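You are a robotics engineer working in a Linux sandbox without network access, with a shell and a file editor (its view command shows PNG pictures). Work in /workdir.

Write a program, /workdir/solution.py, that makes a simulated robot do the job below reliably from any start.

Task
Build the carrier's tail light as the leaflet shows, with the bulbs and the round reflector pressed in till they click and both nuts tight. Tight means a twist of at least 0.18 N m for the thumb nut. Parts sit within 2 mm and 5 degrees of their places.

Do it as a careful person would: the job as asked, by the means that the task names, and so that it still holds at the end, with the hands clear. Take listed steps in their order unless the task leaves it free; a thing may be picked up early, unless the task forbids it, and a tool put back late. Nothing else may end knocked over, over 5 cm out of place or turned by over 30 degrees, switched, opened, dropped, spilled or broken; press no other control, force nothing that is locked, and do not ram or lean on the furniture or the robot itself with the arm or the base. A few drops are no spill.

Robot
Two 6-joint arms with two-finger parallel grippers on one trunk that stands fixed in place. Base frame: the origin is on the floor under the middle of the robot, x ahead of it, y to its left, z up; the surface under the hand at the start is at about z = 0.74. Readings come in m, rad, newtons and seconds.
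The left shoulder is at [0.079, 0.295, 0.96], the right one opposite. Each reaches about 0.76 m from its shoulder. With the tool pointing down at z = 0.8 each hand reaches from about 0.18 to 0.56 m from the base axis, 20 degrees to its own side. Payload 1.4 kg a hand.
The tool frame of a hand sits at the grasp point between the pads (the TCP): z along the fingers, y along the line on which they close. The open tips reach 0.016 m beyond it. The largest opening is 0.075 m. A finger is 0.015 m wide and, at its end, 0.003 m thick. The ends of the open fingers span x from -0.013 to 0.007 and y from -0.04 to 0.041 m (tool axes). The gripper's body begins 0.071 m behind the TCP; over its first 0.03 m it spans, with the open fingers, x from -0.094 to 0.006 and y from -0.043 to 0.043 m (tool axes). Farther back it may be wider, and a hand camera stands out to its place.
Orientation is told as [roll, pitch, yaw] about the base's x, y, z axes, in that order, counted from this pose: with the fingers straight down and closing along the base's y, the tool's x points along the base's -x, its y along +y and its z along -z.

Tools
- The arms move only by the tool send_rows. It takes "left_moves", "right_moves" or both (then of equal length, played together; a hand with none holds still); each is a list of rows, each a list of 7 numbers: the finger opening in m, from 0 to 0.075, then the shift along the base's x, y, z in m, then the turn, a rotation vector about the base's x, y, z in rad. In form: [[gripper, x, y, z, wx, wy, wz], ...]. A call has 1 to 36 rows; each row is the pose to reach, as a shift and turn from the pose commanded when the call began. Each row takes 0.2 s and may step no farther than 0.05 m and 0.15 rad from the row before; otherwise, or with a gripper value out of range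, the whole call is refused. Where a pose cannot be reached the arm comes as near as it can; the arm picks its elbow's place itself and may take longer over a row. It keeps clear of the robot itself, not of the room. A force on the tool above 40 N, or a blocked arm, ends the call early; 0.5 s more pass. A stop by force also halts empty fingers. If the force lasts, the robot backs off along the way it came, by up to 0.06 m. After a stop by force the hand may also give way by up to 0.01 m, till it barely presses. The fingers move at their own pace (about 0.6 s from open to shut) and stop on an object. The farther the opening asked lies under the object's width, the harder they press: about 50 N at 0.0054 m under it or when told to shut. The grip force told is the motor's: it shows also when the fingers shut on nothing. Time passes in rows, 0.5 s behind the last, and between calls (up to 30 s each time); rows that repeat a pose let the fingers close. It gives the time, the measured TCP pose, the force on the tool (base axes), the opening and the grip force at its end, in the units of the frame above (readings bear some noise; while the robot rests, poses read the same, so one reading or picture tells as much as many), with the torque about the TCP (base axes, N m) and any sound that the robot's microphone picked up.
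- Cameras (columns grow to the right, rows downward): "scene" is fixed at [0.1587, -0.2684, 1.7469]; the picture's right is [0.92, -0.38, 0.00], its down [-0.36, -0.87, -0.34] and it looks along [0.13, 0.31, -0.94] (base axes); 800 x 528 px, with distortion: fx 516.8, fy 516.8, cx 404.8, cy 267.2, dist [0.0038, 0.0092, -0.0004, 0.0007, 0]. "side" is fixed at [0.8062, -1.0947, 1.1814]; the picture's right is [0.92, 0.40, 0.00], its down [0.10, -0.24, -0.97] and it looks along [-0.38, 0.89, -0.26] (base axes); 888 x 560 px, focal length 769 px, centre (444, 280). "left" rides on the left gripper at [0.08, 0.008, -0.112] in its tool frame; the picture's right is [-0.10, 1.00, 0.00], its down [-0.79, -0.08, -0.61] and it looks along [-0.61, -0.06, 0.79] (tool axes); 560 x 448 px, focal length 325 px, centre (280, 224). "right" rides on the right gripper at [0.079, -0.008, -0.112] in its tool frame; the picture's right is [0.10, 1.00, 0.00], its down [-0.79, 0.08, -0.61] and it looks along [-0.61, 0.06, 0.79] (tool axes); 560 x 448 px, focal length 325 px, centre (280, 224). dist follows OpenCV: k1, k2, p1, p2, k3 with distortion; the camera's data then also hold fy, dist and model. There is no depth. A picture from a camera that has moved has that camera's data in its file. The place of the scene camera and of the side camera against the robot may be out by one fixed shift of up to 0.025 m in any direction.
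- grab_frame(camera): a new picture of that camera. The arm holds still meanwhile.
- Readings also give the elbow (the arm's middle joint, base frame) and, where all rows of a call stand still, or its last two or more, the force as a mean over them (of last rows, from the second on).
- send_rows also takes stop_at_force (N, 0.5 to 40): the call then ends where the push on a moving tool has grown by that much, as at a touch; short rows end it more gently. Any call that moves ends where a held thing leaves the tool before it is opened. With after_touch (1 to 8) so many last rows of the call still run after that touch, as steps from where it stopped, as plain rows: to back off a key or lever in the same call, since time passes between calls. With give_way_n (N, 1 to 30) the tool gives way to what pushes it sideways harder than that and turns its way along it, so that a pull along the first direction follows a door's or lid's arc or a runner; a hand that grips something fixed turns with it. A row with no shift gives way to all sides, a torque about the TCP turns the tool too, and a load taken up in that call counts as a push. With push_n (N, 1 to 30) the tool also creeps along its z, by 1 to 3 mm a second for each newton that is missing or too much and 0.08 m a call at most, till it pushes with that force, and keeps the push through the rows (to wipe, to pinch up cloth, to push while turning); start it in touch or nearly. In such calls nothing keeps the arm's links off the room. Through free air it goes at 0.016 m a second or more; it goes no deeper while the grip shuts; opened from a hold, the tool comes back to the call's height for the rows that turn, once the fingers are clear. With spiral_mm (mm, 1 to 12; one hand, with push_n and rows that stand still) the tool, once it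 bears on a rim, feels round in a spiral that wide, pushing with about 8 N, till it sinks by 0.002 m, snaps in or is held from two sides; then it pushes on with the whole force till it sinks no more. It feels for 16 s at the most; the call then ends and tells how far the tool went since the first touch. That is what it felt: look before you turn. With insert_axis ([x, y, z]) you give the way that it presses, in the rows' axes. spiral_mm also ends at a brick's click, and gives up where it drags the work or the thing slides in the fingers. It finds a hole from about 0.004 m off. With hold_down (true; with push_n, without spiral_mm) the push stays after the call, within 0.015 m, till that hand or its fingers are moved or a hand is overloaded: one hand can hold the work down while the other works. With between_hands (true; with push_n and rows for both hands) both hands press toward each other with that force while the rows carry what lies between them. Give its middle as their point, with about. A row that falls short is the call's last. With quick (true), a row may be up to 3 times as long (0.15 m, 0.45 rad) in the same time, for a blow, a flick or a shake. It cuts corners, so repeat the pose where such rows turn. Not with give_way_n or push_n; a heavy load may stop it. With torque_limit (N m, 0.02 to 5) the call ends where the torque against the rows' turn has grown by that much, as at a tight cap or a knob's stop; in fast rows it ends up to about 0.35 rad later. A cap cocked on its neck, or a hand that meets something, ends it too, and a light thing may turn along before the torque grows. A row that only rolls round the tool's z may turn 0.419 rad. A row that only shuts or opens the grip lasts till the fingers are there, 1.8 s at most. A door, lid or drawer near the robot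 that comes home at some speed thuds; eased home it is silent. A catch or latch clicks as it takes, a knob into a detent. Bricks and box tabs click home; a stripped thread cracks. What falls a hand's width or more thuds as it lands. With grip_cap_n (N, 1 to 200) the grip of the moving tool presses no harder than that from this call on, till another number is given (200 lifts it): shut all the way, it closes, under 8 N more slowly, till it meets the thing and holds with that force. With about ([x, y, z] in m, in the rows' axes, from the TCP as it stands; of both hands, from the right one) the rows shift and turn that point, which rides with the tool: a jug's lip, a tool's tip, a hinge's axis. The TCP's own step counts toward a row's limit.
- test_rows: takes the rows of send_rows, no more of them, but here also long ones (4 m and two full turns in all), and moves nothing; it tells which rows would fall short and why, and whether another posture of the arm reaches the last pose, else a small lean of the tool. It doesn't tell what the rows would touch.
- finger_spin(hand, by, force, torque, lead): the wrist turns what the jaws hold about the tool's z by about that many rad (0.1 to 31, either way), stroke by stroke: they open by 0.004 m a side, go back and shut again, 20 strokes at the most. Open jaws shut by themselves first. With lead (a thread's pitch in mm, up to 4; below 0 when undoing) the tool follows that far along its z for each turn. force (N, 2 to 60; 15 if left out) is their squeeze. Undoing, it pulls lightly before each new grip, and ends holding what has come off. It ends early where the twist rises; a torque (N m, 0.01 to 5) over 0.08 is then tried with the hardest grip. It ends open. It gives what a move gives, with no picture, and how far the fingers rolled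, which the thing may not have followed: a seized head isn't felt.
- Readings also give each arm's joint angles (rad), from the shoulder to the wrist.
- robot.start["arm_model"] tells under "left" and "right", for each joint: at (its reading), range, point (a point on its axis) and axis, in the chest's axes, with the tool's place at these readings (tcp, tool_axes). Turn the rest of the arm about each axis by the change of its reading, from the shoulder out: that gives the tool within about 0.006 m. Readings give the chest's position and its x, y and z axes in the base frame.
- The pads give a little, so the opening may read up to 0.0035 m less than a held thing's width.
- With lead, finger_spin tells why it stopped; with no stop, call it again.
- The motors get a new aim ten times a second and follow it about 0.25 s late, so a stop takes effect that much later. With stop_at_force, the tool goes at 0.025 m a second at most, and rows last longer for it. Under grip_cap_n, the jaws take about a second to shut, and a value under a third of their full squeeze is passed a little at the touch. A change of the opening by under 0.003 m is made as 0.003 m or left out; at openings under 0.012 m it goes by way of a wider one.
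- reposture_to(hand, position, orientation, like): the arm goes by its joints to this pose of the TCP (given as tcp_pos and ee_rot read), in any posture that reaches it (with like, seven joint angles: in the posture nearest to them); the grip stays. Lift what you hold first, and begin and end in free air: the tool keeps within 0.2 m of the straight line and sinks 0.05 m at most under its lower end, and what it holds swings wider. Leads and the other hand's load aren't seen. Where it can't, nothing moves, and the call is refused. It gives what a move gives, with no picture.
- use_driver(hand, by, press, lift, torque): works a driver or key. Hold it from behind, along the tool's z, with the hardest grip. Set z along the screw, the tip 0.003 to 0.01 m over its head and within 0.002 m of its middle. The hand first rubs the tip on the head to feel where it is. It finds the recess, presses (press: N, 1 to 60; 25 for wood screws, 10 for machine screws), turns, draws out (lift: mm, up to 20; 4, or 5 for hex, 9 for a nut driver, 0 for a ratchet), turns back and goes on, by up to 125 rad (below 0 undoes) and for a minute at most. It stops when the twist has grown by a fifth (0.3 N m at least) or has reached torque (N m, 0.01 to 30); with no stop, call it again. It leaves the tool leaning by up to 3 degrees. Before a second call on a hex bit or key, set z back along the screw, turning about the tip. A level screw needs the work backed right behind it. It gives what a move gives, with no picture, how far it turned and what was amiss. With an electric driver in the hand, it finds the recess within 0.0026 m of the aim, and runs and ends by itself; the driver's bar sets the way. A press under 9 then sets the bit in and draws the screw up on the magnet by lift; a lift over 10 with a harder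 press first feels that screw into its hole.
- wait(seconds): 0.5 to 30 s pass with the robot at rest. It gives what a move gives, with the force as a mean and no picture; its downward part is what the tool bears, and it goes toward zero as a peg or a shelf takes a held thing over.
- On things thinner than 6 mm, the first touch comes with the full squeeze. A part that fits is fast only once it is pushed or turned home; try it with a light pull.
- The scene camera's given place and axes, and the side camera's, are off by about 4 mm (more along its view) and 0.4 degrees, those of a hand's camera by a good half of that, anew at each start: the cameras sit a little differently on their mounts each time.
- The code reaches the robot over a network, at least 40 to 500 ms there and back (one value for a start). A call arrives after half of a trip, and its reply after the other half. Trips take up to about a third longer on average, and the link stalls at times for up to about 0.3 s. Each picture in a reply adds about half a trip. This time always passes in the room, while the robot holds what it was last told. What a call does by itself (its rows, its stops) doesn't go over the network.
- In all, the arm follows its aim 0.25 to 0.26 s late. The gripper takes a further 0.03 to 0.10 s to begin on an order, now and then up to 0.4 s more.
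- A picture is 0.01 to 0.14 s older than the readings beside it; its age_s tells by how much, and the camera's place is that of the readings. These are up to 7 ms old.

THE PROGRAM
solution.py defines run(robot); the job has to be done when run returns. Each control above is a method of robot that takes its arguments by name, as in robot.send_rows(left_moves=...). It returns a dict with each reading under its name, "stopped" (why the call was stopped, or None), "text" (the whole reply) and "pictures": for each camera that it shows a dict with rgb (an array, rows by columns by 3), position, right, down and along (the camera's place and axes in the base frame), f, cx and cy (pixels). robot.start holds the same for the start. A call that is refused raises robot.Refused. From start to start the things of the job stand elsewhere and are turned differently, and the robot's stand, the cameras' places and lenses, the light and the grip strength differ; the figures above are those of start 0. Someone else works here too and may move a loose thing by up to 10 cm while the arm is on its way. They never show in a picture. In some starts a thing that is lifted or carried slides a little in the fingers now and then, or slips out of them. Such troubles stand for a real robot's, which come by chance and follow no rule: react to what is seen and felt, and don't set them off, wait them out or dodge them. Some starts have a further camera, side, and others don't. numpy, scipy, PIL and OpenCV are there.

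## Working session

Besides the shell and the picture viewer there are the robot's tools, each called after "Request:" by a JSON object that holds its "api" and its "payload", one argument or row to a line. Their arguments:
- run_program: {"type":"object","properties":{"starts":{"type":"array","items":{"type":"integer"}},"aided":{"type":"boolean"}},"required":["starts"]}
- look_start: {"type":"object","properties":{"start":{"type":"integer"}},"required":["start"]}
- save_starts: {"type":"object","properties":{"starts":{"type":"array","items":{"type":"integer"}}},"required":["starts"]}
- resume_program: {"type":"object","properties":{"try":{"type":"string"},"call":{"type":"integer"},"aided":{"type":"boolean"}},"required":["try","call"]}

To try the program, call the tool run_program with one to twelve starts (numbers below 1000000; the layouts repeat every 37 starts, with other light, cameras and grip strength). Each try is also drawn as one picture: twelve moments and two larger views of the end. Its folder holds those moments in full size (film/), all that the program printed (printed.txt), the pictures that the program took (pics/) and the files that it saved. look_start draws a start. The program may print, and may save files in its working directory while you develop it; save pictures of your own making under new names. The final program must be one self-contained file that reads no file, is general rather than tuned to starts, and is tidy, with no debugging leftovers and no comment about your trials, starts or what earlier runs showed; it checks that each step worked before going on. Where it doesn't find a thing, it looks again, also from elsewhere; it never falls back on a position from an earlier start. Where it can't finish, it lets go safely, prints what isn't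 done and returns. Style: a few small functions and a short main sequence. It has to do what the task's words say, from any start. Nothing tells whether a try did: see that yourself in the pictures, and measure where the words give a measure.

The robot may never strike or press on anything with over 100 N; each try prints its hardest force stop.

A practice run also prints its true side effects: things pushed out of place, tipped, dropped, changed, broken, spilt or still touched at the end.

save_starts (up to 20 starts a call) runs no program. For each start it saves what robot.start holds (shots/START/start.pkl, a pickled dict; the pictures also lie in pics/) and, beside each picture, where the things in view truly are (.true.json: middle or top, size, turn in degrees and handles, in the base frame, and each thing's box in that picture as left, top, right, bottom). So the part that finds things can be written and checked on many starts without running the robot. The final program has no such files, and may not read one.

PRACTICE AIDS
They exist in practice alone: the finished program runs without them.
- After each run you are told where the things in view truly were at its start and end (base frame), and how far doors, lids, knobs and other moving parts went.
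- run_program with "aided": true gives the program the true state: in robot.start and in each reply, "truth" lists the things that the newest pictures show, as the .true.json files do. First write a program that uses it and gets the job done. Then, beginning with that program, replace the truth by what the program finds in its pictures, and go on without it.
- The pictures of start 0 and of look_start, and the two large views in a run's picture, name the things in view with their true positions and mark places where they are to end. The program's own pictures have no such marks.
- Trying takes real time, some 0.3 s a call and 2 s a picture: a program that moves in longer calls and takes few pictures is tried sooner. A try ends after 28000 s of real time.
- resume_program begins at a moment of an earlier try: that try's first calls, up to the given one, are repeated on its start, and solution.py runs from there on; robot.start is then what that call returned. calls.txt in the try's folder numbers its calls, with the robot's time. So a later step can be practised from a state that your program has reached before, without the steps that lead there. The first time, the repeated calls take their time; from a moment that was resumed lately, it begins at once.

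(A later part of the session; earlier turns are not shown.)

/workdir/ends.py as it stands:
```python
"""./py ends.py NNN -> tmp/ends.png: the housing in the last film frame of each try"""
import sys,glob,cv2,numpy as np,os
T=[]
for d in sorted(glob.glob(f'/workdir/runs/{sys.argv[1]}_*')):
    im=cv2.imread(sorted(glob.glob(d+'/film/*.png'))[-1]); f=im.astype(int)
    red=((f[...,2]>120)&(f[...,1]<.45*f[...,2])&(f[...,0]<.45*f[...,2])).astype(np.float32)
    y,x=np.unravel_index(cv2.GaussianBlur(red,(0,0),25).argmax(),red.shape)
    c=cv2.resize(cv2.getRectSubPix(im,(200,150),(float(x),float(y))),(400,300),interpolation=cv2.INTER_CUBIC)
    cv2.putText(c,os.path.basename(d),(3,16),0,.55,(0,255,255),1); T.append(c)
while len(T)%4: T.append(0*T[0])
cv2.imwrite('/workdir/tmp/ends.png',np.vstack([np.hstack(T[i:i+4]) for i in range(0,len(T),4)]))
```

Request:
{"api": "run_program", "payload": {
  "starts": [154,157,161,167,174,176,179,180,181,183],
  "aided": true
}}

```text
start 154: the program ran to its end; ended at 2735 s after 2057 calls; force stops 0; side effects: none; picture: runs/045_start154/film.png
truly, at the start (base frame, m): reflector cup middle [0.582, 0.264, 0.76], turned 112.0 degrees; orange lens middle [0.396, 0.199, 0.773], turned 164.0 degrees; reflector cup middle [0.729, 0.334, 0.751], turned 12.0 degrees; red lens middle [0.354, 0.06, 0.773], turned -70.0 degrees; reflector cup middle [0.483, 0.242, 0.76], turned 171.0 degrees; red lens middle [0.355, -0.259, 0.773], turned -25.0 degrees; reflector cup middle [0.395, 0.129, 0.76], turned -83.0 degrees; white lens middle [0.388, -0.114, 0.773], turned -97.0 degrees; reflector cup middle [0.505, 0.305, 0.76], turned 2.0 degrees; red lens middle [0.364, 0.292, 0.773], turned -180.0 degrees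; lens bezel middle [0.62, 0.02, 0.763], turned -90.0 degrees; push-fit bulb middle [0.692, -0.289, 0.749], turned -110.0 degrees; push-fit bulb middle [0.55, -0.248, 0.767], turned -90.0 degrees; push-fit bulb middle [0.634, -0.261, 0.758], turned 37.0 degrees; push-fit bulb middle [0.342, -0.018, 0.758], turned -91.0 degrees; push-fit bulb middle [0.414, -0.026, 0.758], turned 2.0 degrees
truly, at the end (base frame, m): reflector cup middle [0.523, -0.036, 0.78], turned 71.0 degrees; orange lens middle [0.524, 0.132, 0.787], turned -86.0 degrees; reflector cup middle [0.522, -0.092, 0.78], turned -79.0 degrees; red lens middle [0.524, 0.075, 0.787], turned 12.0 degrees; reflector cup middle [0.524, 0.076, 0.78], turned -178.0 degrees; red lens middle [0.523, -0.092, 0.787], turned -117.0 degrees; reflector cup middle [0.524, 0.132, 0.78], turned 35.0 degrees; white lens middle [0.523, -0.036, 0.787], turned -61.0 degrees; reflector cup middle [0.524, 0.019, 0.78], turned -7.0 degrees; red lens middle [0.523, 0.02, 0.787], turned 120.0 degrees; lens bezel middle [0.523, 0.019, 0.77], turned -90.0 degrees; push-fit bulb middle [0.523, -0.036, 0.787], turned -136.0 degrees; push-fit bulb middle [0.523, -0.092, 0.787], turned -70.0 degrees; push-fit bulb middle [0.523, 0.02, 0.787], turned -137.0 degrees; push-fit bulb middle [0.523, 0.076, 0.787], turned 154.0 degrees; thumb nut middle [0.524, 0.188, 0.784], turned -7.0 degrees
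trying again: the bulb sits wrong in the hand
trying again: the bulb sits wrong in the hand
nut tightened with 0.42 N m
trying again: the nut is not tight yet
nut tightened with 0.36 N m
the tail light is built

start 157: the program ran to its end; ended at 2968 s after 1887 calls; force stops 0; side effects: none; picture: runs/045_start157/film.png
truly, at the start (base frame, m): reflector cup middle [0.625, 0.222, 0.751], turned -44.0 degrees; orange lens middle [0.279, 0.102, 0.773], turned -90.0 degrees; reflector cup middle [0.458, 0.24, 0.76], turned -100.0 degrees; red lens middle [0.276, -0.062, 0.773], turned -138.0 degrees; reflector cup middle [0.389, 0.264, 0.755], turned 72.0 degrees; red lens middle [0.279, -0.262, 0.773], turned -90.0 degrees; reflector cup middle [0.441, 0.154, 0.76], turned -90.0 degrees; white lens middle [0.258, 0.025, 0.773], turned 165.0 degrees; reflector cup middle [0.367, 0.176, 0.76], turned 139.0 degrees; red lens middle [0.275, 0.237, 0.773], turned 96.0 degrees; lens bezel middle [0.52, -0.08, 0.763], turned -90.0 degrees; push-fit bulb middle [0.494, -0.381, 0.758], turned -99.0 degrees; push-fit bulb middle [0.577, -0.318, 0.749], turned -124.0 degrees; push-fit bulb middle [0.45, -0.39, 0.767], turned -90.0 degrees; push-fit bulb middle [0.203, -0.247, 0.749], turned -170.0 degrees; push-fit bulb middle [0.348, -0.362, 0.758], turned -123.0 degrees
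truly, at the end (base frame, m): reflector cup middle [0.423, -0.136, 0.78], turned -86.0 degrees; orange lens middle [0.423, 0.032, 0.787], turned -159.0 degrees; reflector cup middle [0.423, -0.08, 0.78], turned -159.0 degrees; red lens middle [0.422, -0.192, 0.787], turned -165.0 degrees; reflector cup middle [0.423, -0.192, 0.78], turned -52.0 degrees; red lens middle [0.423, -0.08, 0.787], turned -159.0 degrees; reflector cup middle [0.424, -0.024, 0.78], turned 139.0 degrees; white lens middle [0.423, -0.136, 0.787], turned 165.0 degrees; reflector cup middle [0.424, 0.032, 0.78], turned -172.0 degrees; red lens middle [0.423, -0.024, 0.787], turned 75.0 degrees; lens bezel middle [0.423, -0.08, 0.77], turned -90.0 degrees; push-fit bulb middle [0.423, -0.136, 0.787], turned -125.0 degrees; push-fit bulb middle [0.423, -0.08, 0.787], turned -75.0 degrees; push-fit bulb middle [0.423, -0.192, 0.787], turned -90.0 degrees; push-fit bulb middle [0.423, -0.024, 0.787], turned 44.0 degrees; push-fit bulb middle [0.423, 0.032, 0.787], turned -81.0 degrees
trying again: stopped in row 5 (right hand): the held thing left the tool; the commanded pose is now the measured one
trying again: the nut is not where it was
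nut tightened with 0.34 N m
nut tightened with 0.39 N m
the tail light is built

start 161: the program ran to its end; ended at 2741 s after 1807 calls; force stops 0; side effects: none; picture: runs/045_start161/film.png
truly, at the start (base frame, m): reflector cup middle [0.707, 0.385, 0.751], turned 141.0 degrees; orange lens middle [0.305, 0.265, 0.773], turned 0.0 degrees; reflector cup middle [0.585, 0.316, 0.76], turned 0.0 degrees; red lens middle [0.302, -0.11, 0.773], turned 19.0 degrees; reflector cup middle [0.393, 0.305, 0.76], turned -152.0 degrees; red lens middle [0.311, -0.242, 0.773], turned 161.0 degrees; reflector cup middle [0.355, 0.134, 0.76], turned -47.0 degrees; white lens middle [0.33, 0.053, 0.773], turned -34.0 degrees; reflector cup middle [0.329, 0.418, 0.757], turned 1.0 degrees; red lens middle [0.329, 0.336, 0.773], turned -90.0 degrees; lens bezel middle [0.57, 0.07, 0.763], turned -90.0 degrees; push-fit bulb middle [0.659, -0.197, 0.749], turned -142.0 degrees; push-fit bulb middle [0.546, -0.135, 0.759], turned 85.0 degrees; push-fit bulb middle [0.565, -0.179, 0.759], turned 92.0 degrees; push-fit bulb middle [0.377, -0.155, 0.759], turned 88.0 degrees; push-fit bulb middle [0.298, -0.044, 0.759], turned -45.0 degrees
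truly, at the end (base frame, m): reflector cup middle [0.472, -0.042, 0.78], turned 71.0 degrees; orange lens middle [0.473, 0.182, 0.787], turned -85.0 degrees; reflector cup middle [0.473, 0.07, 0.78], turned -21.0 degrees; red lens middle [0.473, 0.126, 0.787], turned 54.0 degrees; red lens middle [0.473, -0.042, 0.787], turned -66.0 degrees; white lens middle [0.473, 0.014, 0.787], turned 92.0 degrees; reflector cup middle [0.473, 0.014, 0.78], turned -101.0 degrees; red lens middle [0.473, 0.07, 0.787], turned -9.0 degrees; lens bezel middle [0.473, 0.071, 0.77], turned -90.0 degrees; push-fit bulb middle [0.473, -0.042, 0.787], turned -122.0 degrees; push-fit bulb middle [0.473, 0.126, 0.787], turned -60.0 degrees; push-fit bulb middle [0.473, 0.07, 0.787], turned 105.0 degrees; push-fit bulb middle [0.473, 0.182, 0.787], turned 87.0 degrees; thumb nut middle [0.472, 0.238, 0.784], turned -178.0 degrees; thumb nut middle [0.473, -0.098, 0.784], turned 36.0 degrees; round reflex reflector middle [0.416, 0.07, 0.765], turned 51.0 degrees
trying again: the bulb sits wrong in the hand
trying again: the bulb did not click
trying again: stopped in row 15 (right hand): the held thing left the tool; the commanded pose is now the measured one
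nut tightened with 0.36 N m
trying again: stopped in row 16 (left hand): the held thing left the tool; the commanded pose is now the measured one
nut tightened with 0.34 N m
the tail light is built

start 167: the program ran to its end; ended at 5299 s after 4153 calls; force stops 0; side effects: none; picture: runs/045_start167/film.png
truly, at the start (base frame, m): reflector cup middle [0.691, 0.24, 0.751], turned 82.0 degrees; orange lens middle [0.43, 0.198, 0.773], turned -6.0 degrees; reflector cup middle [0.539, 0.261, 0.76], turned -87.0 degrees; red lens middle [0.298, 0.004, 0.773], turned -31.0 degrees; reflector cup middle [0.477, 0.294, 0.76], turned -177.0 degrees; red lens middle [0.31, -0.226, 0.773], turned 167.0 degrees; reflector cup middle [0.491, 0.204, 0.76], turned -90.0 degrees; white lens middle [0.313, 0.095, 0.773], turned -149.0 degrees; reflector cup middle [0.352, 0.322, 0.757], turned 173.0 degrees; red lens middle [0.344, 0.182, 0.773], turned -141.0 degrees; lens bezel middle [0.57, -0.03, 0.763], turned -90.0 degrees; push-fit bulb middle [0.634, -0.138, 0.75], turned 52.0 degrees; push-fit bulb middle [0.563, -0.25, 0.759], turned 84.0 degrees; push-fit bulb middle [0.5, -0.34, 0.767], turned -90.0 degrees; push-fit bulb middle [0.338, -0.307, 0.759], turned 101.0 degrees; push-fit bulb middle [0.361, -0.079, 0.759], turned 8.0 degrees
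truly, at the end (base frame, m): reflector cup middle [0.472, -0.141, 0.78], turned 55.0 degrees; orange lens middle [0.474, 0.083, 0.787], turned 177.0 degrees; reflector cup middle [0.474, -0.03, 0.78], turned -113.0 degrees; red lens middle [0.473, -0.029, 0.787], turned -163.0 degrees; reflector cup middle [0.474, 0.083, 0.78], turned 148.0 degrees; red lens middle [0.473, -0.141, 0.787], turned 119.0 degrees; reflector cup middle [0.473, 0.026, 0.78], turned -107.0 degrees; white lens middle [0.473, -0.085, 0.787], turned -178.0 degrees; reflector cup middle [0.472, -0.086, 0.78], turned 17.0 degrees; red lens middle [0.473, 0.027, 0.787], turned 94.0 degrees; lens bezel middle [0.474, -0.029, 0.771], turned -90.0 degrees; push-fit bulb middle [0.473, 0.026, 0.787], turned -76.0 degrees; push-fit bulb middle [0.473, 0.082, 0.787], turned -67.0 degrees; push-fit bulb middle [0.473, -0.142, 0.787], turned -61.0 degrees; push-fit bulb middle [0.473, -0.086, 0.787], turned -106.0 degrees; push-fit bulb middle [0.473, -0.03, 0.787], turned -169.0 degrees
nut tightened with 0.34 N m
trying again: stopped in row 4 (left hand): the held thing left the tool; the commanded pose is now the measured one
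time up

start 174: the program ran to its end; ended at 3003 s after 2145 calls; force stops 0; side effects: none; picture: runs/045_start174/film.png
truly, at the start (base frame, m): reflector cup middle [0.648, 0.368, 0.76], turned 44.0 degrees; orange lens middle [0.379, 0.252, 0.773], turned -90.0 degrees; reflector cup middle [0.648, 0.304, 0.76], turned 11.0 degrees; red lens middle [0.357, 0.109, 0.773], turned -35.0 degrees; reflector cup middle [0.331, 0.412, 0.755], turned 132.0 degrees; red lens middle [0.379, -0.112, 0.773], turned -90.0 degrees; reflector cup middle [0.541, 0.304, 0.76], turned -90.0 degrees; white lens middle [0.379, -0.028, 0.773], turned -90.0 degrees; reflector cup middle [0.384, 0.185, 0.76], turned -99.0 degrees; red lens middle [0.496, 0.414, 0.77], turned -32.0 degrees; lens bezel middle [0.62, 0.07, 0.763], turned -90.0 degrees; push-fit bulb middle [0.707, -0.179, 0.749], turned 1.0 degrees; push-fit bulb middle [0.55, -0.198, 0.767], turned -90.0 degrees; push-fit bulb middle [0.672, -0.203, 0.749], turned -95.0 degrees; push-fit bulb middle [0.462, -0.223, 0.758], turned 93.0 degrees; push-fit bulb middle [0.308, -0.172, 0.749], turned -145.0 degrees
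truly, at the end (base frame, m): reflector cup middle [0.523, 0.07, 0.78], turned -9.0 degrees; orange lens middle [0.523, 0.182, 0.787], turned -9.0 degrees; reflector cup middle [0.523, 0.014, 0.78], turned -20.0 degrees; red lens middle [0.523, 0.126, 0.787], turned 83.0 degrees; reflector cup middle [0.523, -0.042, 0.78], turned 27.0 degrees; red lens middle [0.523, 0.07, 0.787], turned -61.0 degrees; reflector cup middle [0.524, 0.126, 0.78], turned -120.0 degrees; white lens middle [0.523, 0.014, 0.787], turned -92.0 degrees; reflector cup middle [0.523, 0.182, 0.78], turned 22.0 degrees; red lens middle [0.523, -0.042, 0.787], turned -123.0 degrees; lens bezel middle [0.523, 0.069, 0.77], turned 90.0 degrees; push-fit bulb middle [0.523, 0.07, 0.787], turned -52.0 degrees; push-fit bulb middle [0.523, -0.042, 0.787], turned 159.0 degrees; push-fit bulb middle [0.523, 0.014, 0.787], turned -71.0 degrees; push-fit bulb middle [0.524, 0.182, 0.787], turned -25.0 degrees; push-fit bulb middle [0.523, 0.126, 0.787], turned -130.0 degrees
trying again: the bulb did not click
trying again: the bulb sits wrong in the hand
trying again: the bulb did not click
trying again: the bulb sits wrong in the hand
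trying again: the bulb did not click
trying again: stopped in row 19 (left hand): the held thing left the tool; the commanded pose is now the measured one
trying again: stopped in row 1 (left hand): the held thing left the tool; the commanded pose is now the measured one
nut tightened with 0.37 N m
trying again: a pose was out of reach
nut tightened with 0.41 N m
the tail light is built

start 176: the program ran to its end; ended at 2279 s after 1677 calls; force stops 0; side effects: none; picture: runs/045_start176/film.png
truly, at the start (base frame, m): reflector cup middle [0.463, 0.372, 0.76], turned -90.0 degrees; orange lens middle [0.209, 0.261, 0.773], turned -100.0 degrees; reflector cup middle [0.522, 0.294, 0.756], turned 82.0 degrees; red lens middle [0.218, 0.136, 0.773], turned 109.0 degrees; reflector cup middle [0.363, 0.382, 0.76], turned -155.0 degrees; red lens middle [0.198, -0.107, 0.773], turned -80.0 degrees; reflector cup middle [0.391, 0.304, 0.76], turned -90.0 degrees; white lens middle [0.249, -0.033, 0.773], turned 101.0 degrees; reflector cup middle [0.305, 0.312, 0.76], turned 8.0 degrees; red lens middle [0.211, 0.341, 0.773], turned 113.0 degrees; lens bezel middle [0.47, 0.07, 0.763], turned -90.0 degrees; push-fit bulb middle [0.521, -0.065, 0.749], turned -100.0 degrees; push-fit bulb middle [0.4, -0.198, 0.767], turned -90.0 degrees; push-fit bulb middle [0.544, -0.192, 0.749], turned -71.0 degrees; push-fit bulb middle [0.183, -0.024, 0.758], turned 148.0 degrees; push-fit bulb middle [0.227, -0.165, 0.758], turned 24.0 degrees
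truly, at the end (base frame, m): reflector cup middle [0.374, 0.183, 0.78], turned -121.0 degrees; orange lens middle [0.374, 0.183, 0.787], turned -68.0 degrees; reflector cup middle [0.373, -0.041, 0.78], turned 24.0 degrees; red lens middle [0.374, 0.127, 0.787], turned 99.0 degrees; reflector cup middle [0.373, 0.014, 0.78], turned 144.0 degrees; red lens middle [0.373, -0.041, 0.787], turned -112.0 degrees; reflector cup middle [0.374, 0.127, 0.78], turned -122.0 degrees; white lens middle [0.373, 0.015, 0.787], turned 84.0 degrees; reflector cup middle [0.373, 0.07, 0.78], turned -32.0 degrees; red lens middle [0.373, 0.071, 0.787], turned 22.0 degrees; lens bezel middle [0.373, 0.071, 0.77], turned -90.0 degrees; push-fit bulb middle [0.373, 0.015, 0.787], turned -84.0 degrees; push-fit bulb middle [0.373, -0.041, 0.787], turned -67.0 degrees; push-fit bulb middle [0.373, 0.127, 0.787], turned -55.0 degrees; push-fit bulb middle [0.373, 0.071, 0.787], turned -146.0 degrees; push-fit bulb middle [0.373, 0.183, 0.787], turned -76.0 degrees
trying again: the bulb sits wrong in the hand
nut tightened with 0.36 N m
nut tightened with 0.36 N m
the tail light is built

start 179: the program ran to its end; ended at 2433 s after 1704 calls; force stops 0; side effects: none; picture: runs/045_start179/film.png
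truly, at the start (base frame, m): reflector cup middle [0.596, 0.202, 0.76], turned -135.0 degrees; orange lens middle [0.329, 0.152, 0.773], turned -90.0 degrees; reflector cup middle [0.711, 0.231, 0.751], turned -15.0 degrees; red lens middle [0.299, 0.073, 0.773], turned 14.0 degrees; reflector cup middle [0.389, 0.264, 0.76], turned 74.0 degrees; red lens middle [0.303, -0.328, 0.773], turned -178.0 degrees; reflector cup middle [0.467, 0.255, 0.76], turned -158.0 degrees; white lens middle [0.306, -0.018, 0.773], turned 46.0 degrees; reflector cup middle [0.402, 0.202, 0.76], turned -166.0 degrees; red lens middle [0.296, 0.225, 0.773], turned -98.0 degrees; lens bezel middle [0.57, -0.03, 0.763], turned -90.0 degrees; push-fit bulb middle [0.608, -0.316, 0.758], turned 71.0 degrees; push-fit bulb middle [0.56, -0.303, 0.758], turned 150.0 degrees; push-fit bulb middle [0.5, -0.34, 0.767], turned -90.0 degrees; push-fit bulb middle [0.472, -0.305, 0.758], turned 72.0 degrees; push-fit bulb middle [0.38, -0.266, 0.758], turned 40.0 degrees
truly, at the end (base frame, m): reflector cup middle [0.473, -0.085, 0.78], turned -164.0 degrees; orange lens middle [0.474, 0.082, 0.787], turned 1.0 degrees; reflector cup middle [0.473, -0.142, 0.78], turned -64.0 degrees; red lens middle [0.473, 0.026, 0.787], turned 133.0 degrees; reflector cup middle [0.473, 0.083, 0.78], turned 131.0 degrees; red lens middle [0.473, -0.142, 0.787], turned 144.0 degrees; reflector cup middle [0.473, -0.03, 0.78], turned -136.0 degrees; white lens middle [0.473, -0.086, 0.787], turned 117.0 degrees; reflector cup middle [0.473, 0.027, 0.78], turned -79.0 degrees; red lens middle [0.473, -0.03, 0.787], turned -118.0 degrees; lens bezel middle [0.473, -0.03, 0.77], turned -90.0 degrees;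 push-fit bulb middle [0.473, 0.026, 0.787], turned -133.0 degrees; push-fit bulb middle [0.473, 0.082, 0.787], turned -11.0 degrees; push-fit bulb middle [0.473, -0.142, 0.787], turned -76.0 degrees; push-fit bulb middle [0.473, -0.03, 0.787], turned 18.0 degrees; push-fit bulb middle [0.473, -0.086, 0.787], turned -166.0 degrees
trying again: the bulb met something on its way down
nut tightened with 0.38 N m
nut tightened with 0.38 N m
the tail light is built

start 180: the program ran to its end; ended at 2316 s after 1703 calls; force stops 0; side effects: none; picture: runs/045_start180/film.png
truly, at the start (base frame, m): reflector cup middle [0.583, 0.315, 0.751], turned -148.0 degrees; orange lens middle [0.229, 0.202, 0.773], turned -90.0 degrees; reflector cup middle [0.463, 0.254, 0.76], turned -90.0 degrees; red lens middle [0.2, 0.113, 0.773], turned -121.0 degrees; reflector cup middle [0.391, 0.322, 0.76], turned -90.0 degrees; red lens middle [0.229, -0.162, 0.773], turned -90.0 degrees; reflector cup middle [0.391, 0.254, 0.76], turned -90.0 degrees; white lens middle [0.229, -0.078, 0.773], turned -90.0 degrees; reflector cup middle [0.303, 0.289, 0.76], turned 21.0 degrees; red lens middle [0.206, 0.027, 0.773], turned 40.0 degrees; lens bezel middle [0.47, 0.02, 0.763], turned -90.0 degrees; push-fit bulb middle [0.4, -0.206, 0.767], turned -90.0 degrees; push-fit bulb middle [0.4, -0.248, 0.767], turned -90.0 degrees; push-fit bulb middle [0.556, -0.246, 0.749], turned 114.0 degrees; push-fit bulb middle [0.301, -0.22, 0.758], turned -11.0 degrees; push-fit bulb middle [0.231, -0.301, 0.758], turned 145.0 degrees
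truly, at the end (base frame, m): reflector cup middle [0.374, -0.091, 0.78], turned -177.0 degrees; orange lens middle [0.374, 0.132, 0.787], turned -94.0 degrees; reflector cup middle [0.374, -0.035, 0.78], turned -130.0 degrees; red lens middle [0.374, 0.076, 0.787], turned -170.0 degrees; reflector cup middle [0.373, 0.021, 0.78], turned -140.0 degrees; red lens middle [0.373, -0.092, 0.787], turned -39.0 degrees; reflector cup middle [0.374, 0.132, 0.78], turned -100.0 degrees; white lens middle [0.373, -0.036, 0.787], turned -70.0 degrees; reflector cup middle [0.374, 0.076, 0.78], turned -10.0 degrees; red lens middle [0.374, 0.02, 0.787], turned -43.0 degrees; lens bezel middle [0.373, 0.02, 0.77], turned -90.0 degrees; push-fit bulb middle [0.373, -0.092, 0.787], turned -71.0 degrees; push-fit bulb middle [0.373, -0.036, 0.787], turned -51.0 degrees; push-fit bulb middle [0.373, 0.076, 0.787], turned 117.0 degrees; push-fit bulb middle [0.373, 0.02, 0.787], turned -30.0 degrees; thumb nut middle [0.373, 0.188, 0.784], turned -5.0 degrees
trying again: the bezel does not go into its seat
nut tightened with 0.38 N m
nut tightened with 0.40 N m
the tail light is built

start 181: the program ran to its end; ended at 2616 s after 1705 calls; force stops 0; side effects: none; picture: runs/045_start181/film.png
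truly, at the start (base frame, m): reflector cup middle [0.659, 0.198, 0.751], turned -169.0 degrees; orange lens middle [0.298, 0.186, 0.773], turned 118.0 degrees; reflector cup middle [0.563, 0.204, 0.76], turned -90.0 degrees; red lens middle [0.329, 0.068, 0.773], turned -90.0 degrees; reflector cup middle [0.408, 0.21, 0.76], turned -141.0 degrees; red lens middle [0.297, -0.167, 0.773], turned -162.0 degrees; reflector cup middle [0.491, 0.204, 0.76], turned -90.0 degrees; white lens middle [0.303, -0.048, 0.773], turned -108.0 degrees; reflector cup middle [0.323, 0.311, 0.756], turned 129.0 degrees; red lens middle [0.452, 0.296, 0.773], turned 178.0 degrees; lens bezel middle [0.57, -0.03, 0.763], turned -90.0 degrees; push-fit bulb middle [0.608, -0.339, 0.758], turned 148.0 degrees; push-fit bulb middle [0.5, -0.298, 0.767], turned -90.0 degrees; push-fit bulb middle [0.5, -0.34, 0.767], turned -90.0 degrees; push-fit bulb middle [0.284, -0.267, 0.758], turned 5.0 degrees; push-fit bulb middle [0.329, -0.316, 0.759], turned -29.0 degrees
truly, at the end (base frame, m): reflector cup middle [0.473, -0.085, 0.78], turned 152.0 degrees; orange lens middle [0.473, 0.083, 0.787], turned -163.0 degrees; reflector cup middle [0.473, -0.03, 0.78], turned -125.0 degrees; red lens middle [0.473, -0.141, 0.787], turned -122.0 degrees; reflector cup middle [0.473, 0.083, 0.78], turned 138.0 degrees; red lens middle [0.473, -0.029, 0.787], turned -49.0 degrees; reflector cup middle [0.473, 0.027, 0.78], turned -141.0 degrees; white lens middle [0.473, -0.085, 0.787], turned -52.0 degrees; reflector cup middle [0.473, -0.141, 0.78], turned 25.0 degrees; red lens middle [0.473, 0.027, 0.787], turned -105.0 degrees; lens bezel middle [0.473, -0.029, 0.77], turned -90.0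 degrees; push-fit bulb middle [0.473, 0.027, 0.787], turned 100.0 degrees; push-fit bulb middle [0.473, -0.085, 0.787], turned -82.0 degrees; push-fit bulb middle [0.473, -0.141, 0.787], turned -54.0 degrees; push-fit bulb middle [0.473, 0.083, 0.787], turned 24.0 degrees; push-fit bulb middle [0.473, -0.029, 0.787], turned 84.0 degrees
trying again: the bulb did not click
trying again: the bulb did not click
trying again: the bulb did not click
nut tightened with 0.35 N m
trying again: stopped in row 16 (left hand): the held thing left the tool; the commanded pose is now the measured one
nut tightened with 0.37 N m
the tail light is built

start 183: the program ran to its end; ended at 2554 s after 1706 calls; force stops 0; side effects: none; picture: runs/045_start183/film.png
truly, at the start (base frame, m): reflector cup middle [0.488, 0.437, 0.76], turned -163.0 degrees; orange lens middle [0.202, 0.258, 0.773], turned -83.0 degrees; reflector cup middle [0.566, 0.374, 0.751], turned -107.0 degrees; red lens middle [0.217, 0.181, 0.773], turned -76.0 degrees; reflector cup middle [0.194, 0.459, 0.756], turned 138.0 degrees; red lens middle [0.229, -0.078, 0.773], turned -178.0 degrees; reflector cup middle [0.391, 0.354, 0.76], turned -90.0 degrees; white lens middle [0.214, 0.082, 0.773], turned 57.0 degrees; reflector cup middle [0.359, 0.444, 0.76], turned -42.0 degrees; red lens middle [0.211, 0.381, 0.773], turned 167.0 degrees; lens bezel middle [0.47, 0.12, 0.763], turned -90.0 degrees; push-fit bulb middle [0.4, -0.106, 0.767], turned -90.0 degrees; push-fit bulb middle [0.531, -0.172, 0.749], turned -81.0 degrees; push-fit bulb middle [0.4, -0.19, 0.767], turned -90.0 degrees; push-fit bulb middle [0.361, -0.234, 0.75], turned 120.0 degrees; push-fit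 bulb middle [0.273, -0.203, 0.758], turned 62.0 degrees
truly, at the end (base frame, m): reflector cup middle [0.374, 0.119, 0.78], turned -164.0 degrees; orange lens middle [0.374, 0.232, 0.787], turned -44.0 degrees; reflector cup middle [0.373, 0.064, 0.78], turned -156.0 degrees; red lens middle [0.373, 0.008, 0.787], turned -19.0 degrees; red lens middle [0.374, 0.176, 0.787], turned -159.0 degrees; reflector cup middle [0.374, 0.232, 0.78], turned -110.0 degrees; white lens middle [0.373, 0.063, 0.787], turned -6.0 degrees; reflector cup middle [0.374, 0.176, 0.78], turned -92.0 degrees; red lens middle [0.374, 0.12, 0.787], turned 106.0 degrees; lens bezel middle [0.374, 0.119, 0.77], turned -90.0 degrees; push-fit bulb middle [0.373, 0.008, 0.787], turned -57.0 degrees; push-fit bulb middle [0.373, 0.12, 0.787], turned 116.0 degrees; push-fit bulb middle [0.373, 0.064, 0.787], turned 50.0 degrees; push-fit bulb middle [0.374, 0.232, 0.787], turned 172.0 degrees; push-fit bulb middle [0.373, 0.176, 0.787], turned -5.0 degrees; thumb nut middle [0.373, -0.048, 0.784], turned 108.0 degrees
trying again: the bulb did not click
trying again: the bulb is not where it was
trying again: stopped in row 4 (left hand): the held thing left the tool; the commanded pose is now the measured one
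trying again: the bezel is not where it was
nut tightened with 0.34 N m
nut tightened with 0.48 N m
the tail light is built
```

```bash
cd /workdir; cat tt.sh; ./tt.sh 045_start167 | awk '/nut tightened/{f=1} f' | cut -c1-200 | head -90
```

```text
#!/bin/bash
# tt.sh RUN [width]: trace without the plain calls
grep -v '^ #[0-9]* [0-9]*s \(send_r\|wait\).*/[-0-9]* $' /workdir/runs/$1/trace.txt | grep -v ' look . ok' | cut -c1-${2:-200}
PRINT nut tightened with 0.34 N m
CHECKPOINT 1347 nut1 cpu 114
   examined nut brass [152.7 -277.0 752.3] tilt 89 belief 0.41 moved 1.0 []
PLAN nut[143.2 -277.7 752.2] ax(85.5 4.5) brass -> nut[-164.8 -8.2 761.2] ax(30.0 60.0) right cost 4.8 lean -120 width 24 tool z [0.51, 0.04, -0.86]
   hover belief nut 0.51 [153.4 -276.7 752.4]
   approached [153.3 -276.7 752.3] miss [-0.1 -0.2 -2.6]
   in hand nut[5.6 -0.0 4.3] ax(-58.7 -0.4) moved [0.2 -0.1 -0.1] belief 0.51  mid [152.0 -278.6 779.8] tilt 91 []
   in hand nut[5.5 -0.1 4.0] ax(-58.0 -0.1) moved [-0.0 -0.0 -0.2] belief 0.51  mid [-160.7 -3.3 774.6] tilt 91 []
   approached [-164.8 -8.2 765.2] miss [0.2 0.2 -1.7]
   touched down from [0.2 0.2 2.3] miss [0.3 0.2 -0.5] 
CHECKPOINT 1377 nut1 cpu 124
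   examined nut brass [-160.4 0.1 761.7] tilt 90 belief 0.38 moved 0.8 []
PLAN nut[-165.0 -8.2 761.7] ax(29.4 60.6) brass -> nut[-110.0 80.0 749.0] ax(0.0 0.0) left cost 2.5 lean -55 width 24 tool z [-0.28, -0.49, -0.82]
   hover belief nut 0.55 [-160.0 -0.1 761.7]
   approached [-157.9 3.8 762.7] miss [0.3 0.1 0.4]
   in hand nut[11.0 0.1 20.8] ax(-56.0 -0.3) moved [0.1 0.0 -0.1] belief 0.46  mid [-159.3 0.0 790.9] tilt 90 []
 #1403 1870s send_r l n22 [33.0 80.8 -39.1]  tcp[320.8 -6.2 823.6] F[-1.   0.5 -0.4] T-0.01 w0.0/0 heard: thud | stopped in row 4 (left hand): the held thing left the tool; the commanded pose is now t
PRINT trying again: stopped in row 4 (left hand): the held thing left the tool; the commanded pose is now the measured one
FIND [-161.1 6.3 816.3]
FOUND missing [('nut', 'brass')]
CHECKPOINT 1488 nut1 cpu 142
FIND False
FOUND missing [('nut', 'brass')]
   DOUBT nut [0.0 168.0 784.5] []
   EXAMINE FAILED nut brass [4.6 176.4 771.5] tilt 61 belief 0.00 moved 16.2 []
FIND [0.0 168.0 784.5]
FOUND missing [('nut', 'brass')]
CHECKPOINT 1653 nut1 cpu 154
FIND False
FOUND missing [('nut', 'brass')]
   DOUBT nut [0.0 168.0 784.5] []
   EXAMINE FAILED nut brass [10.0 176.0 774.6] tilt 94 belief 0.04 moved 16.2 []
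FIND [0.0 168.0 784.5]
FOUND missing [('nut', 'brass')]
CHECKPOINT 1819 nut1 cpu 164
FIND False
FOUND missing [('nut', 'brass')]
   DOUBT nut [0.0 168.0 784.5] []
   EXAMINE FAILED nut brass [12.0 176.0 775.6] tilt 95 belief 0.04 moved 17.0 []
FIND [0.0 168.0 784.5]
FOUND missing [('nut', 'brass')]
CHECKPOINT 1983 nut1 cpu 175
FIND False
FOUND missing [('nut', 'brass')]
   DOUBT nut [0.0 168.0 784.5] []
   EXAMINE FAILED nut brass [4.5 176.0 775.3] tilt 96 belief 0.04 moved 13.0 []
FIND [0.0 168.0 784.5]
FOUND missing [('nut', 'brass')]
CHECKPOINT 2151 nut1 cpu 187
FIND False
FOUND missing [('nut', 'brass')]
   DOUBT nut [0.0 168.0 784.5] []
   EXAMINE FAILED nut brass [12.4 177.7 772.6] tilt 87 belief 0.05 moved 19.7 []
FIND [0.0 168.0 784.5]
FOUND missing [('nut', 'brass')]
CHECKPOINT 2320 nut1 cpu 199
FIND False
FOUND missing [('nut', 'brass')]
   DOUBT nut [0.0 168.0 784.5] []
   EXAMINE FAILED nut brass [6.0 175.7 774.6] tilt 95 belief 0.04 moved 13.8 []
FIND [0.0 168.0 784.5]
FOUND missing [('nut', 'brass')]
CHECKPOINT 2486 nut1 cpu 210
FIND False
FOUND missing [('nut', 'brass')]
   DOUBT nut [0.0 168.0 784.5] []
   EXAMINE FAILED nut brass [4.8 176.0 774.5] tilt 95 belief 0.05 moved 13.7 []
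FIND [0.0 168.0 784.5]
FOUND missing [('nut', 'brass')]
CHECKPOINT 2652 nut1 cpu 220
FIND False
FOUND missing [('nut', 'brass')]
   DOUBT nut [0.0 168.0 784.5] []
   EXAMINE FAILED nut brass [7.8 175.9 775.0] tilt 95 belief 0.04 moved 14.6 []
FIND [0.0 168.0 784.5]
FOUND missing [('nut', 'brass')]
CHECKPOINT 2820 nut1 cpu 231
FIND False
FOUND missing [('nut', 'brass')]
   DOUBT nut [0.0 168.0 784.5] []
   EXAMINE FAILED nut brass [8.2 175.8 774.7] tilt 97 belief 0.04 moved 15.0 []
FIND [0.0 168.0 784.5]
FOUND missing [('nut', 'brass')]
CHECKPOINT 2987 nut1 cpu 241
FIND False
FOUND missing [('nut', 'brass')]
   DOUBT nut [0.0 168.0 784.5] []
   EXAMINE FAILED nut brass [5.2 176.0 774.8] tilt 97 belief 0.05 moved 13.5 []
FIND [0.0 168.0 784.5]
FOUND missing [('nut', 'brass')]
```

```bash
cd /workdir; ./py ends.py 045; ls runs/045_start167 runs/045_start167/ck | head -70 | tr '\n' ' '
```

```text
runs/045_start167: calls.txt ck film film.png lags.txt pics printed.txt solution.py trace.txt views  runs/045_start167/ck: 1020.pkl 1025.pkl 104.pkl 1067.pkl 1072.pkl 109.pkl 1115.pkl 1120.pkl 1166.pkl 1175.pkl 1228.pkl 1347.pkl 1377.pkl 138.pkl 144.pkl 1488.pkl 1653.pkl 1819.pkl 186.pkl 191.pkl 1983.pkl 2151.pkl 232.pkl 2320.pkl 2486.pkl 2652.pkl 280.pkl 2820.pkl 285.pkl 2987.pkl 3153.pkl 326.pkl 331.pkl 3318.pkl 3483.pkl 3652.pkl 3821.pkl 387.pkl 3989.pkl 409.pkl 4153.pkl 443.pkl 498.pkl 517.pkl 564.pkl 61.pkl 616.pkl 641.pkl 669.pkl 720.pkl 738.pkl 773.pkl 811.pkl 859.pkl 887.pkl 926.pkl 931.pkl 
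```

View /workdir/tmp/ends.png

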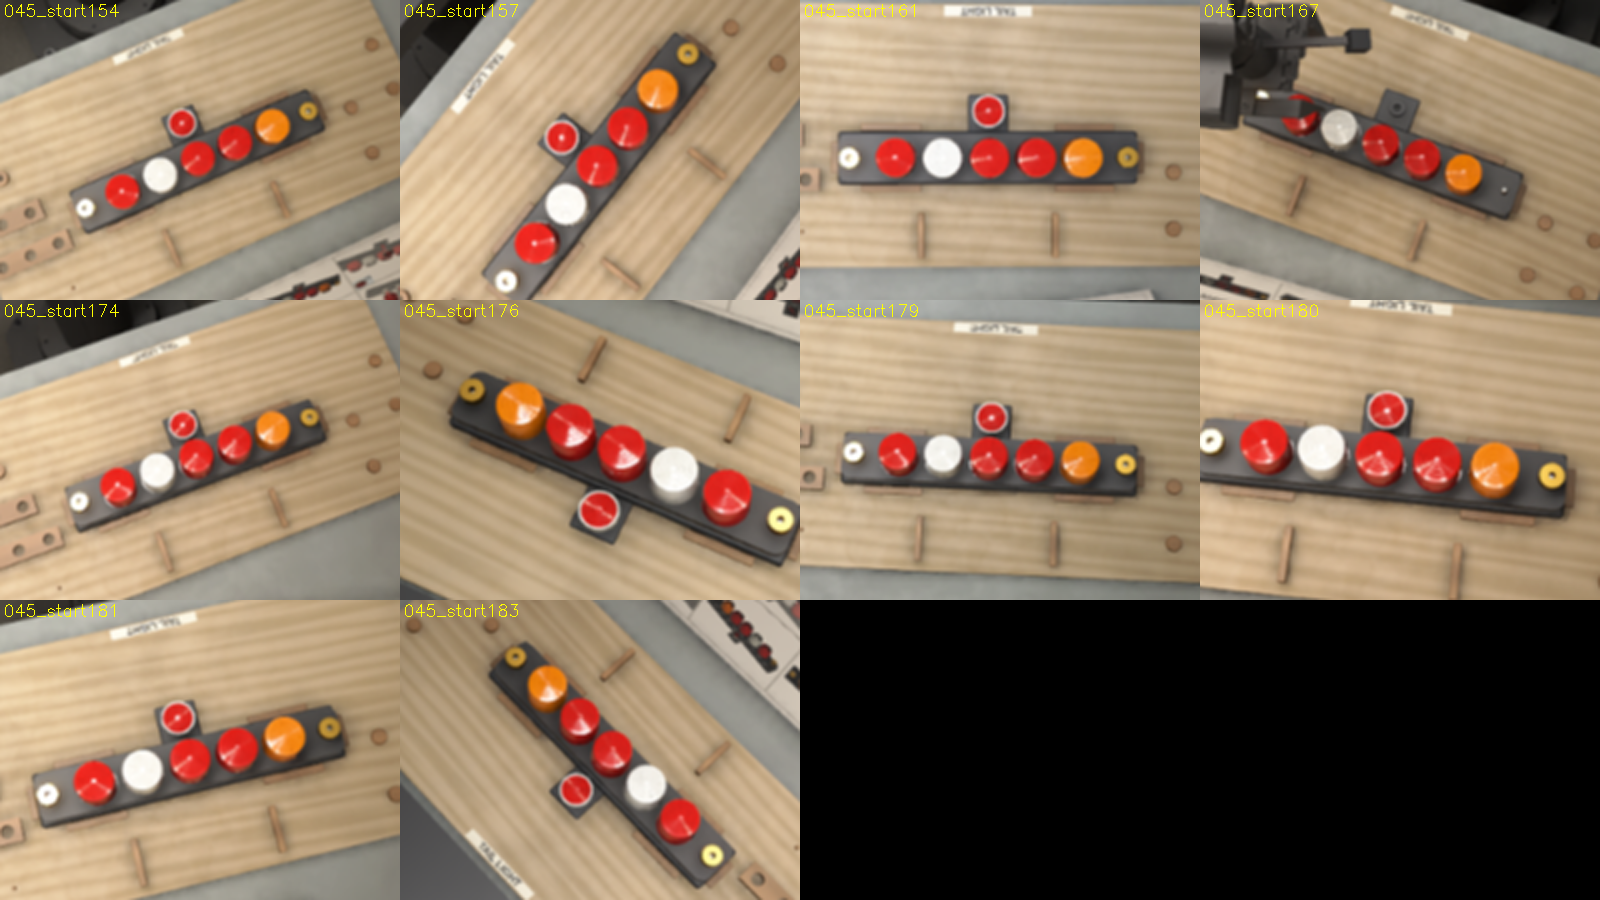

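View /workdir/runs/045_start167/film.png

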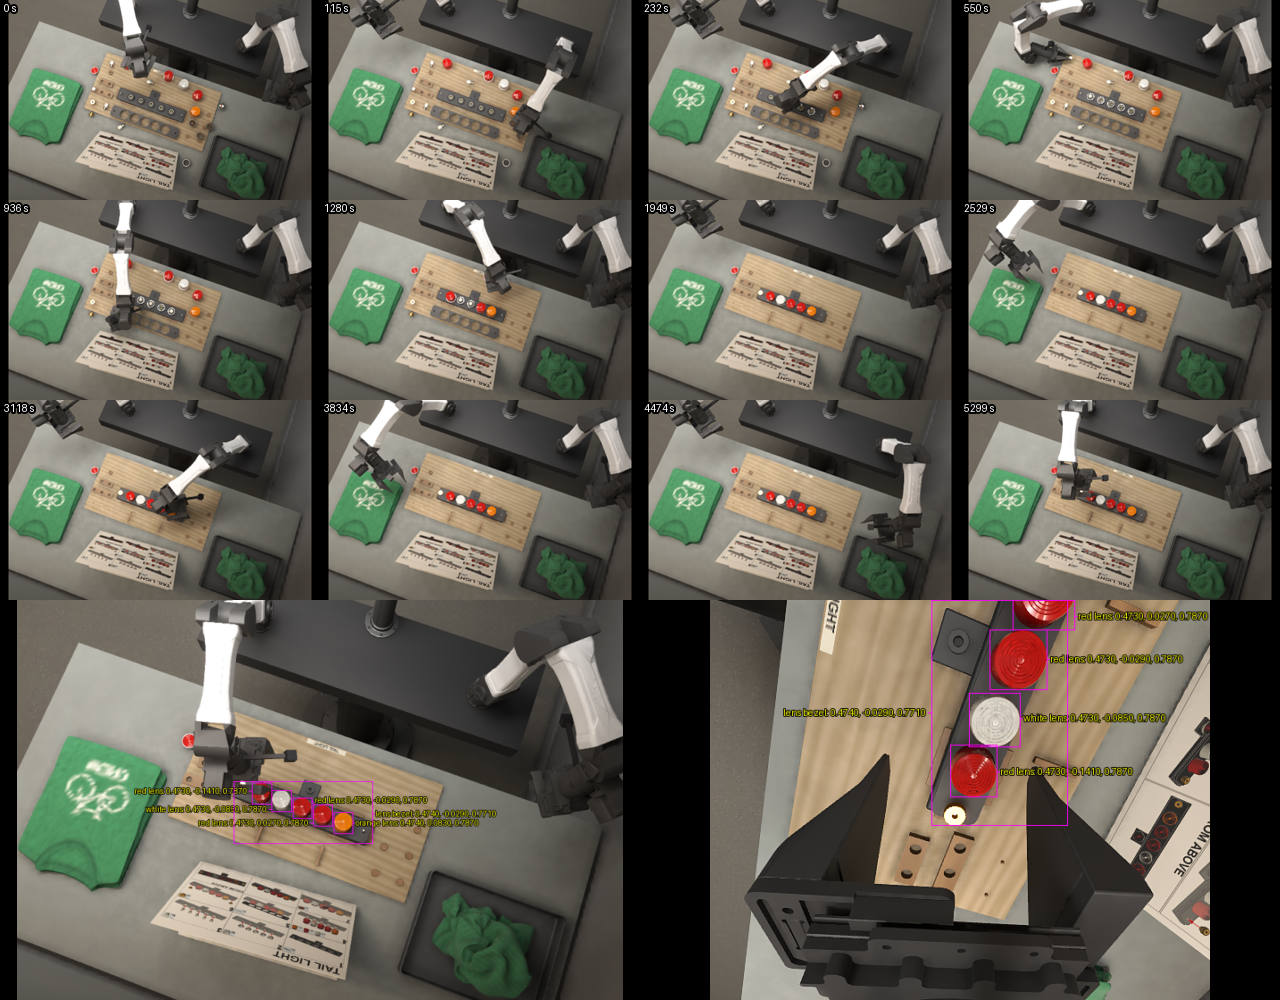

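```bash
cd /workdir; awk '/CHECKPOINT 1377/{f=1} /CHECKPOINT 1488/{f=0} f' runs/045_start167/trace.txt | cut -c1-190 | sed -n '18,60p'; ls runs/045_start167/film; cat show.py
```

```text
 #1391 1858s send_r l n2 [-1.9 0.9 -11.7]  tcp[321.4 -11.2 777.0] F[ 0.  -0.2 -0.5] T0.00 w36.1/0 
 #1392 1859s send_r l n1 [1.3 -1.4 0.5]  tcp[322.3 -11.9 777.1] F[ 3.8 -1.7 -0.2] T0.02 w36.1/0 
 #1393 1860s send_r l n1 [0.6 -0.6 0.2]  tcp[322.2 -12.3 776.6] F[-4.2  1.9  1.8] T0.02 w36.1/0 
 #1394 1861s send_r l n1 [0.5 -0.3 -0.0]  tcp[323.0 -13.9 777.2] F[-1.1  0.2 -0.7] T-0.04 w36.1/0 
 #1395 1862s send_r l n1 [-1.7 2.3 -1.1]  tcp[322.3 -12.2 776.0] F[ 1.9 -0.7 -0.6] T-0.04 w36.1/0 
 #1396 1863s send_r l n1 [0.7 -0.7 0.2]  tcp[322.8 -11.7 776.2] F[-2.8  1.3 -2.2] T0.02 w36.1/0 
 #1397 1864s send_r l n1 [0.1 -0.6 0.5]  tcp[322.3 -12.6 776.2] F[-0.1  0.8  0.1] T-0.01 w36.1/0 
 #1398 1864s send_r l n2 [0.1 -0.2 -7.3]  tcp[321.8 -12.8 770.1] F[0.2 0.3 0.9] T-0.03 w36.1/0 
 #1399 1865s send_r l n1 [0.8 0.4 -0.9]  tcp[322.9 -12.6 769.1] F[ 3.8 -1.5 -2.2] T-0.01 w36.1/0 
   approached [-157.9 3.8 762.7] miss [0.3 0.1 0.4]
 #1400 1867s send_r l n2 [0.0 0.0 0.0] {'grip_cap_n': 40} tcp[322.9 -12.7 768.9] F[-0.7  1.5  0.1] T0.03 w24.8/39 
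 #1401 1868s send_r l n3 [2.8 -1.0 35.9]  tcp[324.2 -12.4 797.9] F[ 0.7  0.1 -3.2] T0.04 w24.8/39 
 #1402 look l ok tool [-153.9 9.9 801.9] corr [-0.5 0.1 0.3] n 134 0.97
   in hand nut[11.0 0.1 20.8] ax(-56.0 -0.3) moved [0.1 0.0 -0.1] belief 0.46  mid [-159.3 0.0 790.9] tilt 90 []
 #1403 1870s send_r l n22 [33.0 80.8 -39.1]  tcp[320.8 -6.2 823.6] F[-1.   0.5 -0.4] T-0.01 w0.0/0 heard: thud | stopped in row 4 (left hand): the held thing left the tool; the commanded pos
PRINT trying again: stopped in row 4 (left hand): the held thing left the tool; the commanded pose is now the measured one
 #1404 1871s send_r l n2 [0.0 0.0 0.0]  tcp[320.8 -6.2 823.6] F[ 0.   0.1 -0.7] T0.02 w0.0/0 
FIND [-161.1 6.3 816.3]
 #1405 1873s send_r l n4 [67.6 36.3 95.2]  tcp[385.0 29.8 914.7] F[-7.4  2.4 -2. ] T-0.09 w0.0/0 
 #1406 1874s send_r l n2 [0.0 0.0 0.0]  tcp[385.5 29.7 915.5] F[-0.7 -0.1  0.1] T0.00 w75.0/0 
 #1407 look l ok tool [-92.9 51.7 920.6] corr [-0.7 -1.0 0.3] n 180 0.85
 #1408 1876s send_r l n3 [-50.4 57.7 3.4]  tcp[338.2 87.1 919.6] F[-6.8  0.8 -1. ] T0.12 w75.0/0 
 #1409 look l ok tool [-138.8 109.6 919.7] corr [-0.0 -1.0 0.5] n 155 0.82
 #1410 1877s send_r l n3 [-47.1 -65.6 -0.4]  tcp[290.8 21.8 922.2] F[0.2 0.7 0.5] T-0.10 w75.0/0 
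 #1411 look l ok tool [-186.4 41.6 920.0] corr [0.3 -0.3 -0.6] n 66 0.79
 #1412 1879s send_r l n3 [49.8 -55.6 -3.7]  tcp[339.2 -32.1 919.3] F[-8.3  4.4 -1.8] T-0.08 w75.0/0 
 #1413 look l ok tool [-138.5 -12.0 922.4] corr [0.0 -0.7 0.7] n 209 0.94
 #1414 1881s send_r l n4 [77.8 123.2 47.1]  tcp[417.4 92.7 961.3] F[-5.4  0.3 -2.6] T0.05 w75.0/0 
 #1415 look l ok tool [-58.9 114.5 964.3] corr [-0.5 -0.7 0.6] n 247 0.86
 #1416 1883s send_r l n5 [-115.9 0.3 0.4]  tcp[302.3 89.7 965.3] F[-4.3  2.3 -1.6] T0.06 w75.0/0 
 #1417 look l ok tool [-172.9 108.7 963.9] corr [0.4 -0.5 -0.1] n 158 0.81
 #1418 1885s send_r l n6 [-7.5 198.4 0.5]  tcp[297.1 286.3 964.5] F[3.9 0.9 1.3] T0.04 w75.0/0 
 #1419 look l ok tool [-177.4 319.0 962.8] corr [0.2 0.4 0.0] n 140 0.96
 #1420 1886s send_r l n5 [105.8 70.2 -13.1]  tcp[397.9 357.1 953.8] F[-6.9 -5.5 -1.1] T0.00 w75.0/0 
 #1421 look l ok tool [-80.8 394.8 953.8] corr [0.8 -0.1 -0.4] n 80 0.95
 #1422 1888s send_r l n4 [105.3 -26.7 -7.6]  tcp[503.9 330.2 945.1] F[-9.7 -3.3 -2.4] T-0.09 w75.0/0 
 #1423 look l ok tool [24.6 367.3 952.2] corr [0.1 0.5 0.1] n 106 0.94
 #1424 1890s send_r l n4 [81.6 -84.6 -7.4]  tcp[583.7 245.5 939.7] F[4.9 0.5 1.3] T0.04 w75.0/0 
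 #1425 look l ok tool [106.9 277.5 952.1] corr [1.9 0.3 0.6] n 113 1.00
 #1426 1891s send_r l n3 [0.4 -118.3 -10.5]  tcp[586.0 130.9 928.1] F[-11.    0.2  -1.5] T-0.06 w75.0/0 
 #1427 look l ok tool [105.8 161.5 941.2] corr [-0.1 -0.3 1.3] n 140 0.87
 #1428 1893s send_r l n3 [-70.8 5.2 16.6]  tcp[519.7 135.0 942.7] F[7.1 0.5 0.3] T-0.05 w75.0/0 
 #1429 look l ok tool [42.5 164.3 951.8] corr [0.6 -0.3 0.2] n 241 0.88
00_0s.png
01_115s.png
02_232s.png
03_550s.png
04_936s.png
05_1280s.png
06_1949s.png
07_2529s.png
08_3118s.png
09_3834s.png
10_4474s.png
11_5299s.png
"""show.py RUN [-r] [-hHALF_MM] [-nPX] [-cCOLS] N... : zoom round the TCP (or whole with -h0), models overlaid unless -r"""
from dv import *
a=sys.argv[2:]; o={x[1]:x[2:] for x in a if x[0]=='-'}; half=float(o.get('h',50))*MM; n=int(o.get('n',330)); ims=[]
for k in [x for x in a if x[0]!='-']:
    v=view(sys.argv[1],k); P=[] if 'r' in o else [p for p in [v.held] if p]+v.parts
    c=np.array(eval(o['p']))*MM if 'p' in o else carry(v.tool,float(o.get('z',20))*MM*Z)[0]
    if half: ims.append(close(v,c,half,P,n,k,'r' not in o))
    else:
        im=v.rgb.copy()
        for p in P: dots(im,v.pixels(p.lines(v.eye)[0]))
        if 'r' not in o: dots(im,v.pixels(shown(silhouette(FIXTURE_EDGES,v.eye),v,v.solids)[0]),(255,0,255))
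        cv2.putText(im,k,(2,14),0,.45,(0,255,255)); ims.append(im)
save('/workdir/tmp/show.png',sheet(ims,min(len(ims),int(o.get('c',4 if half else 2)))))
```

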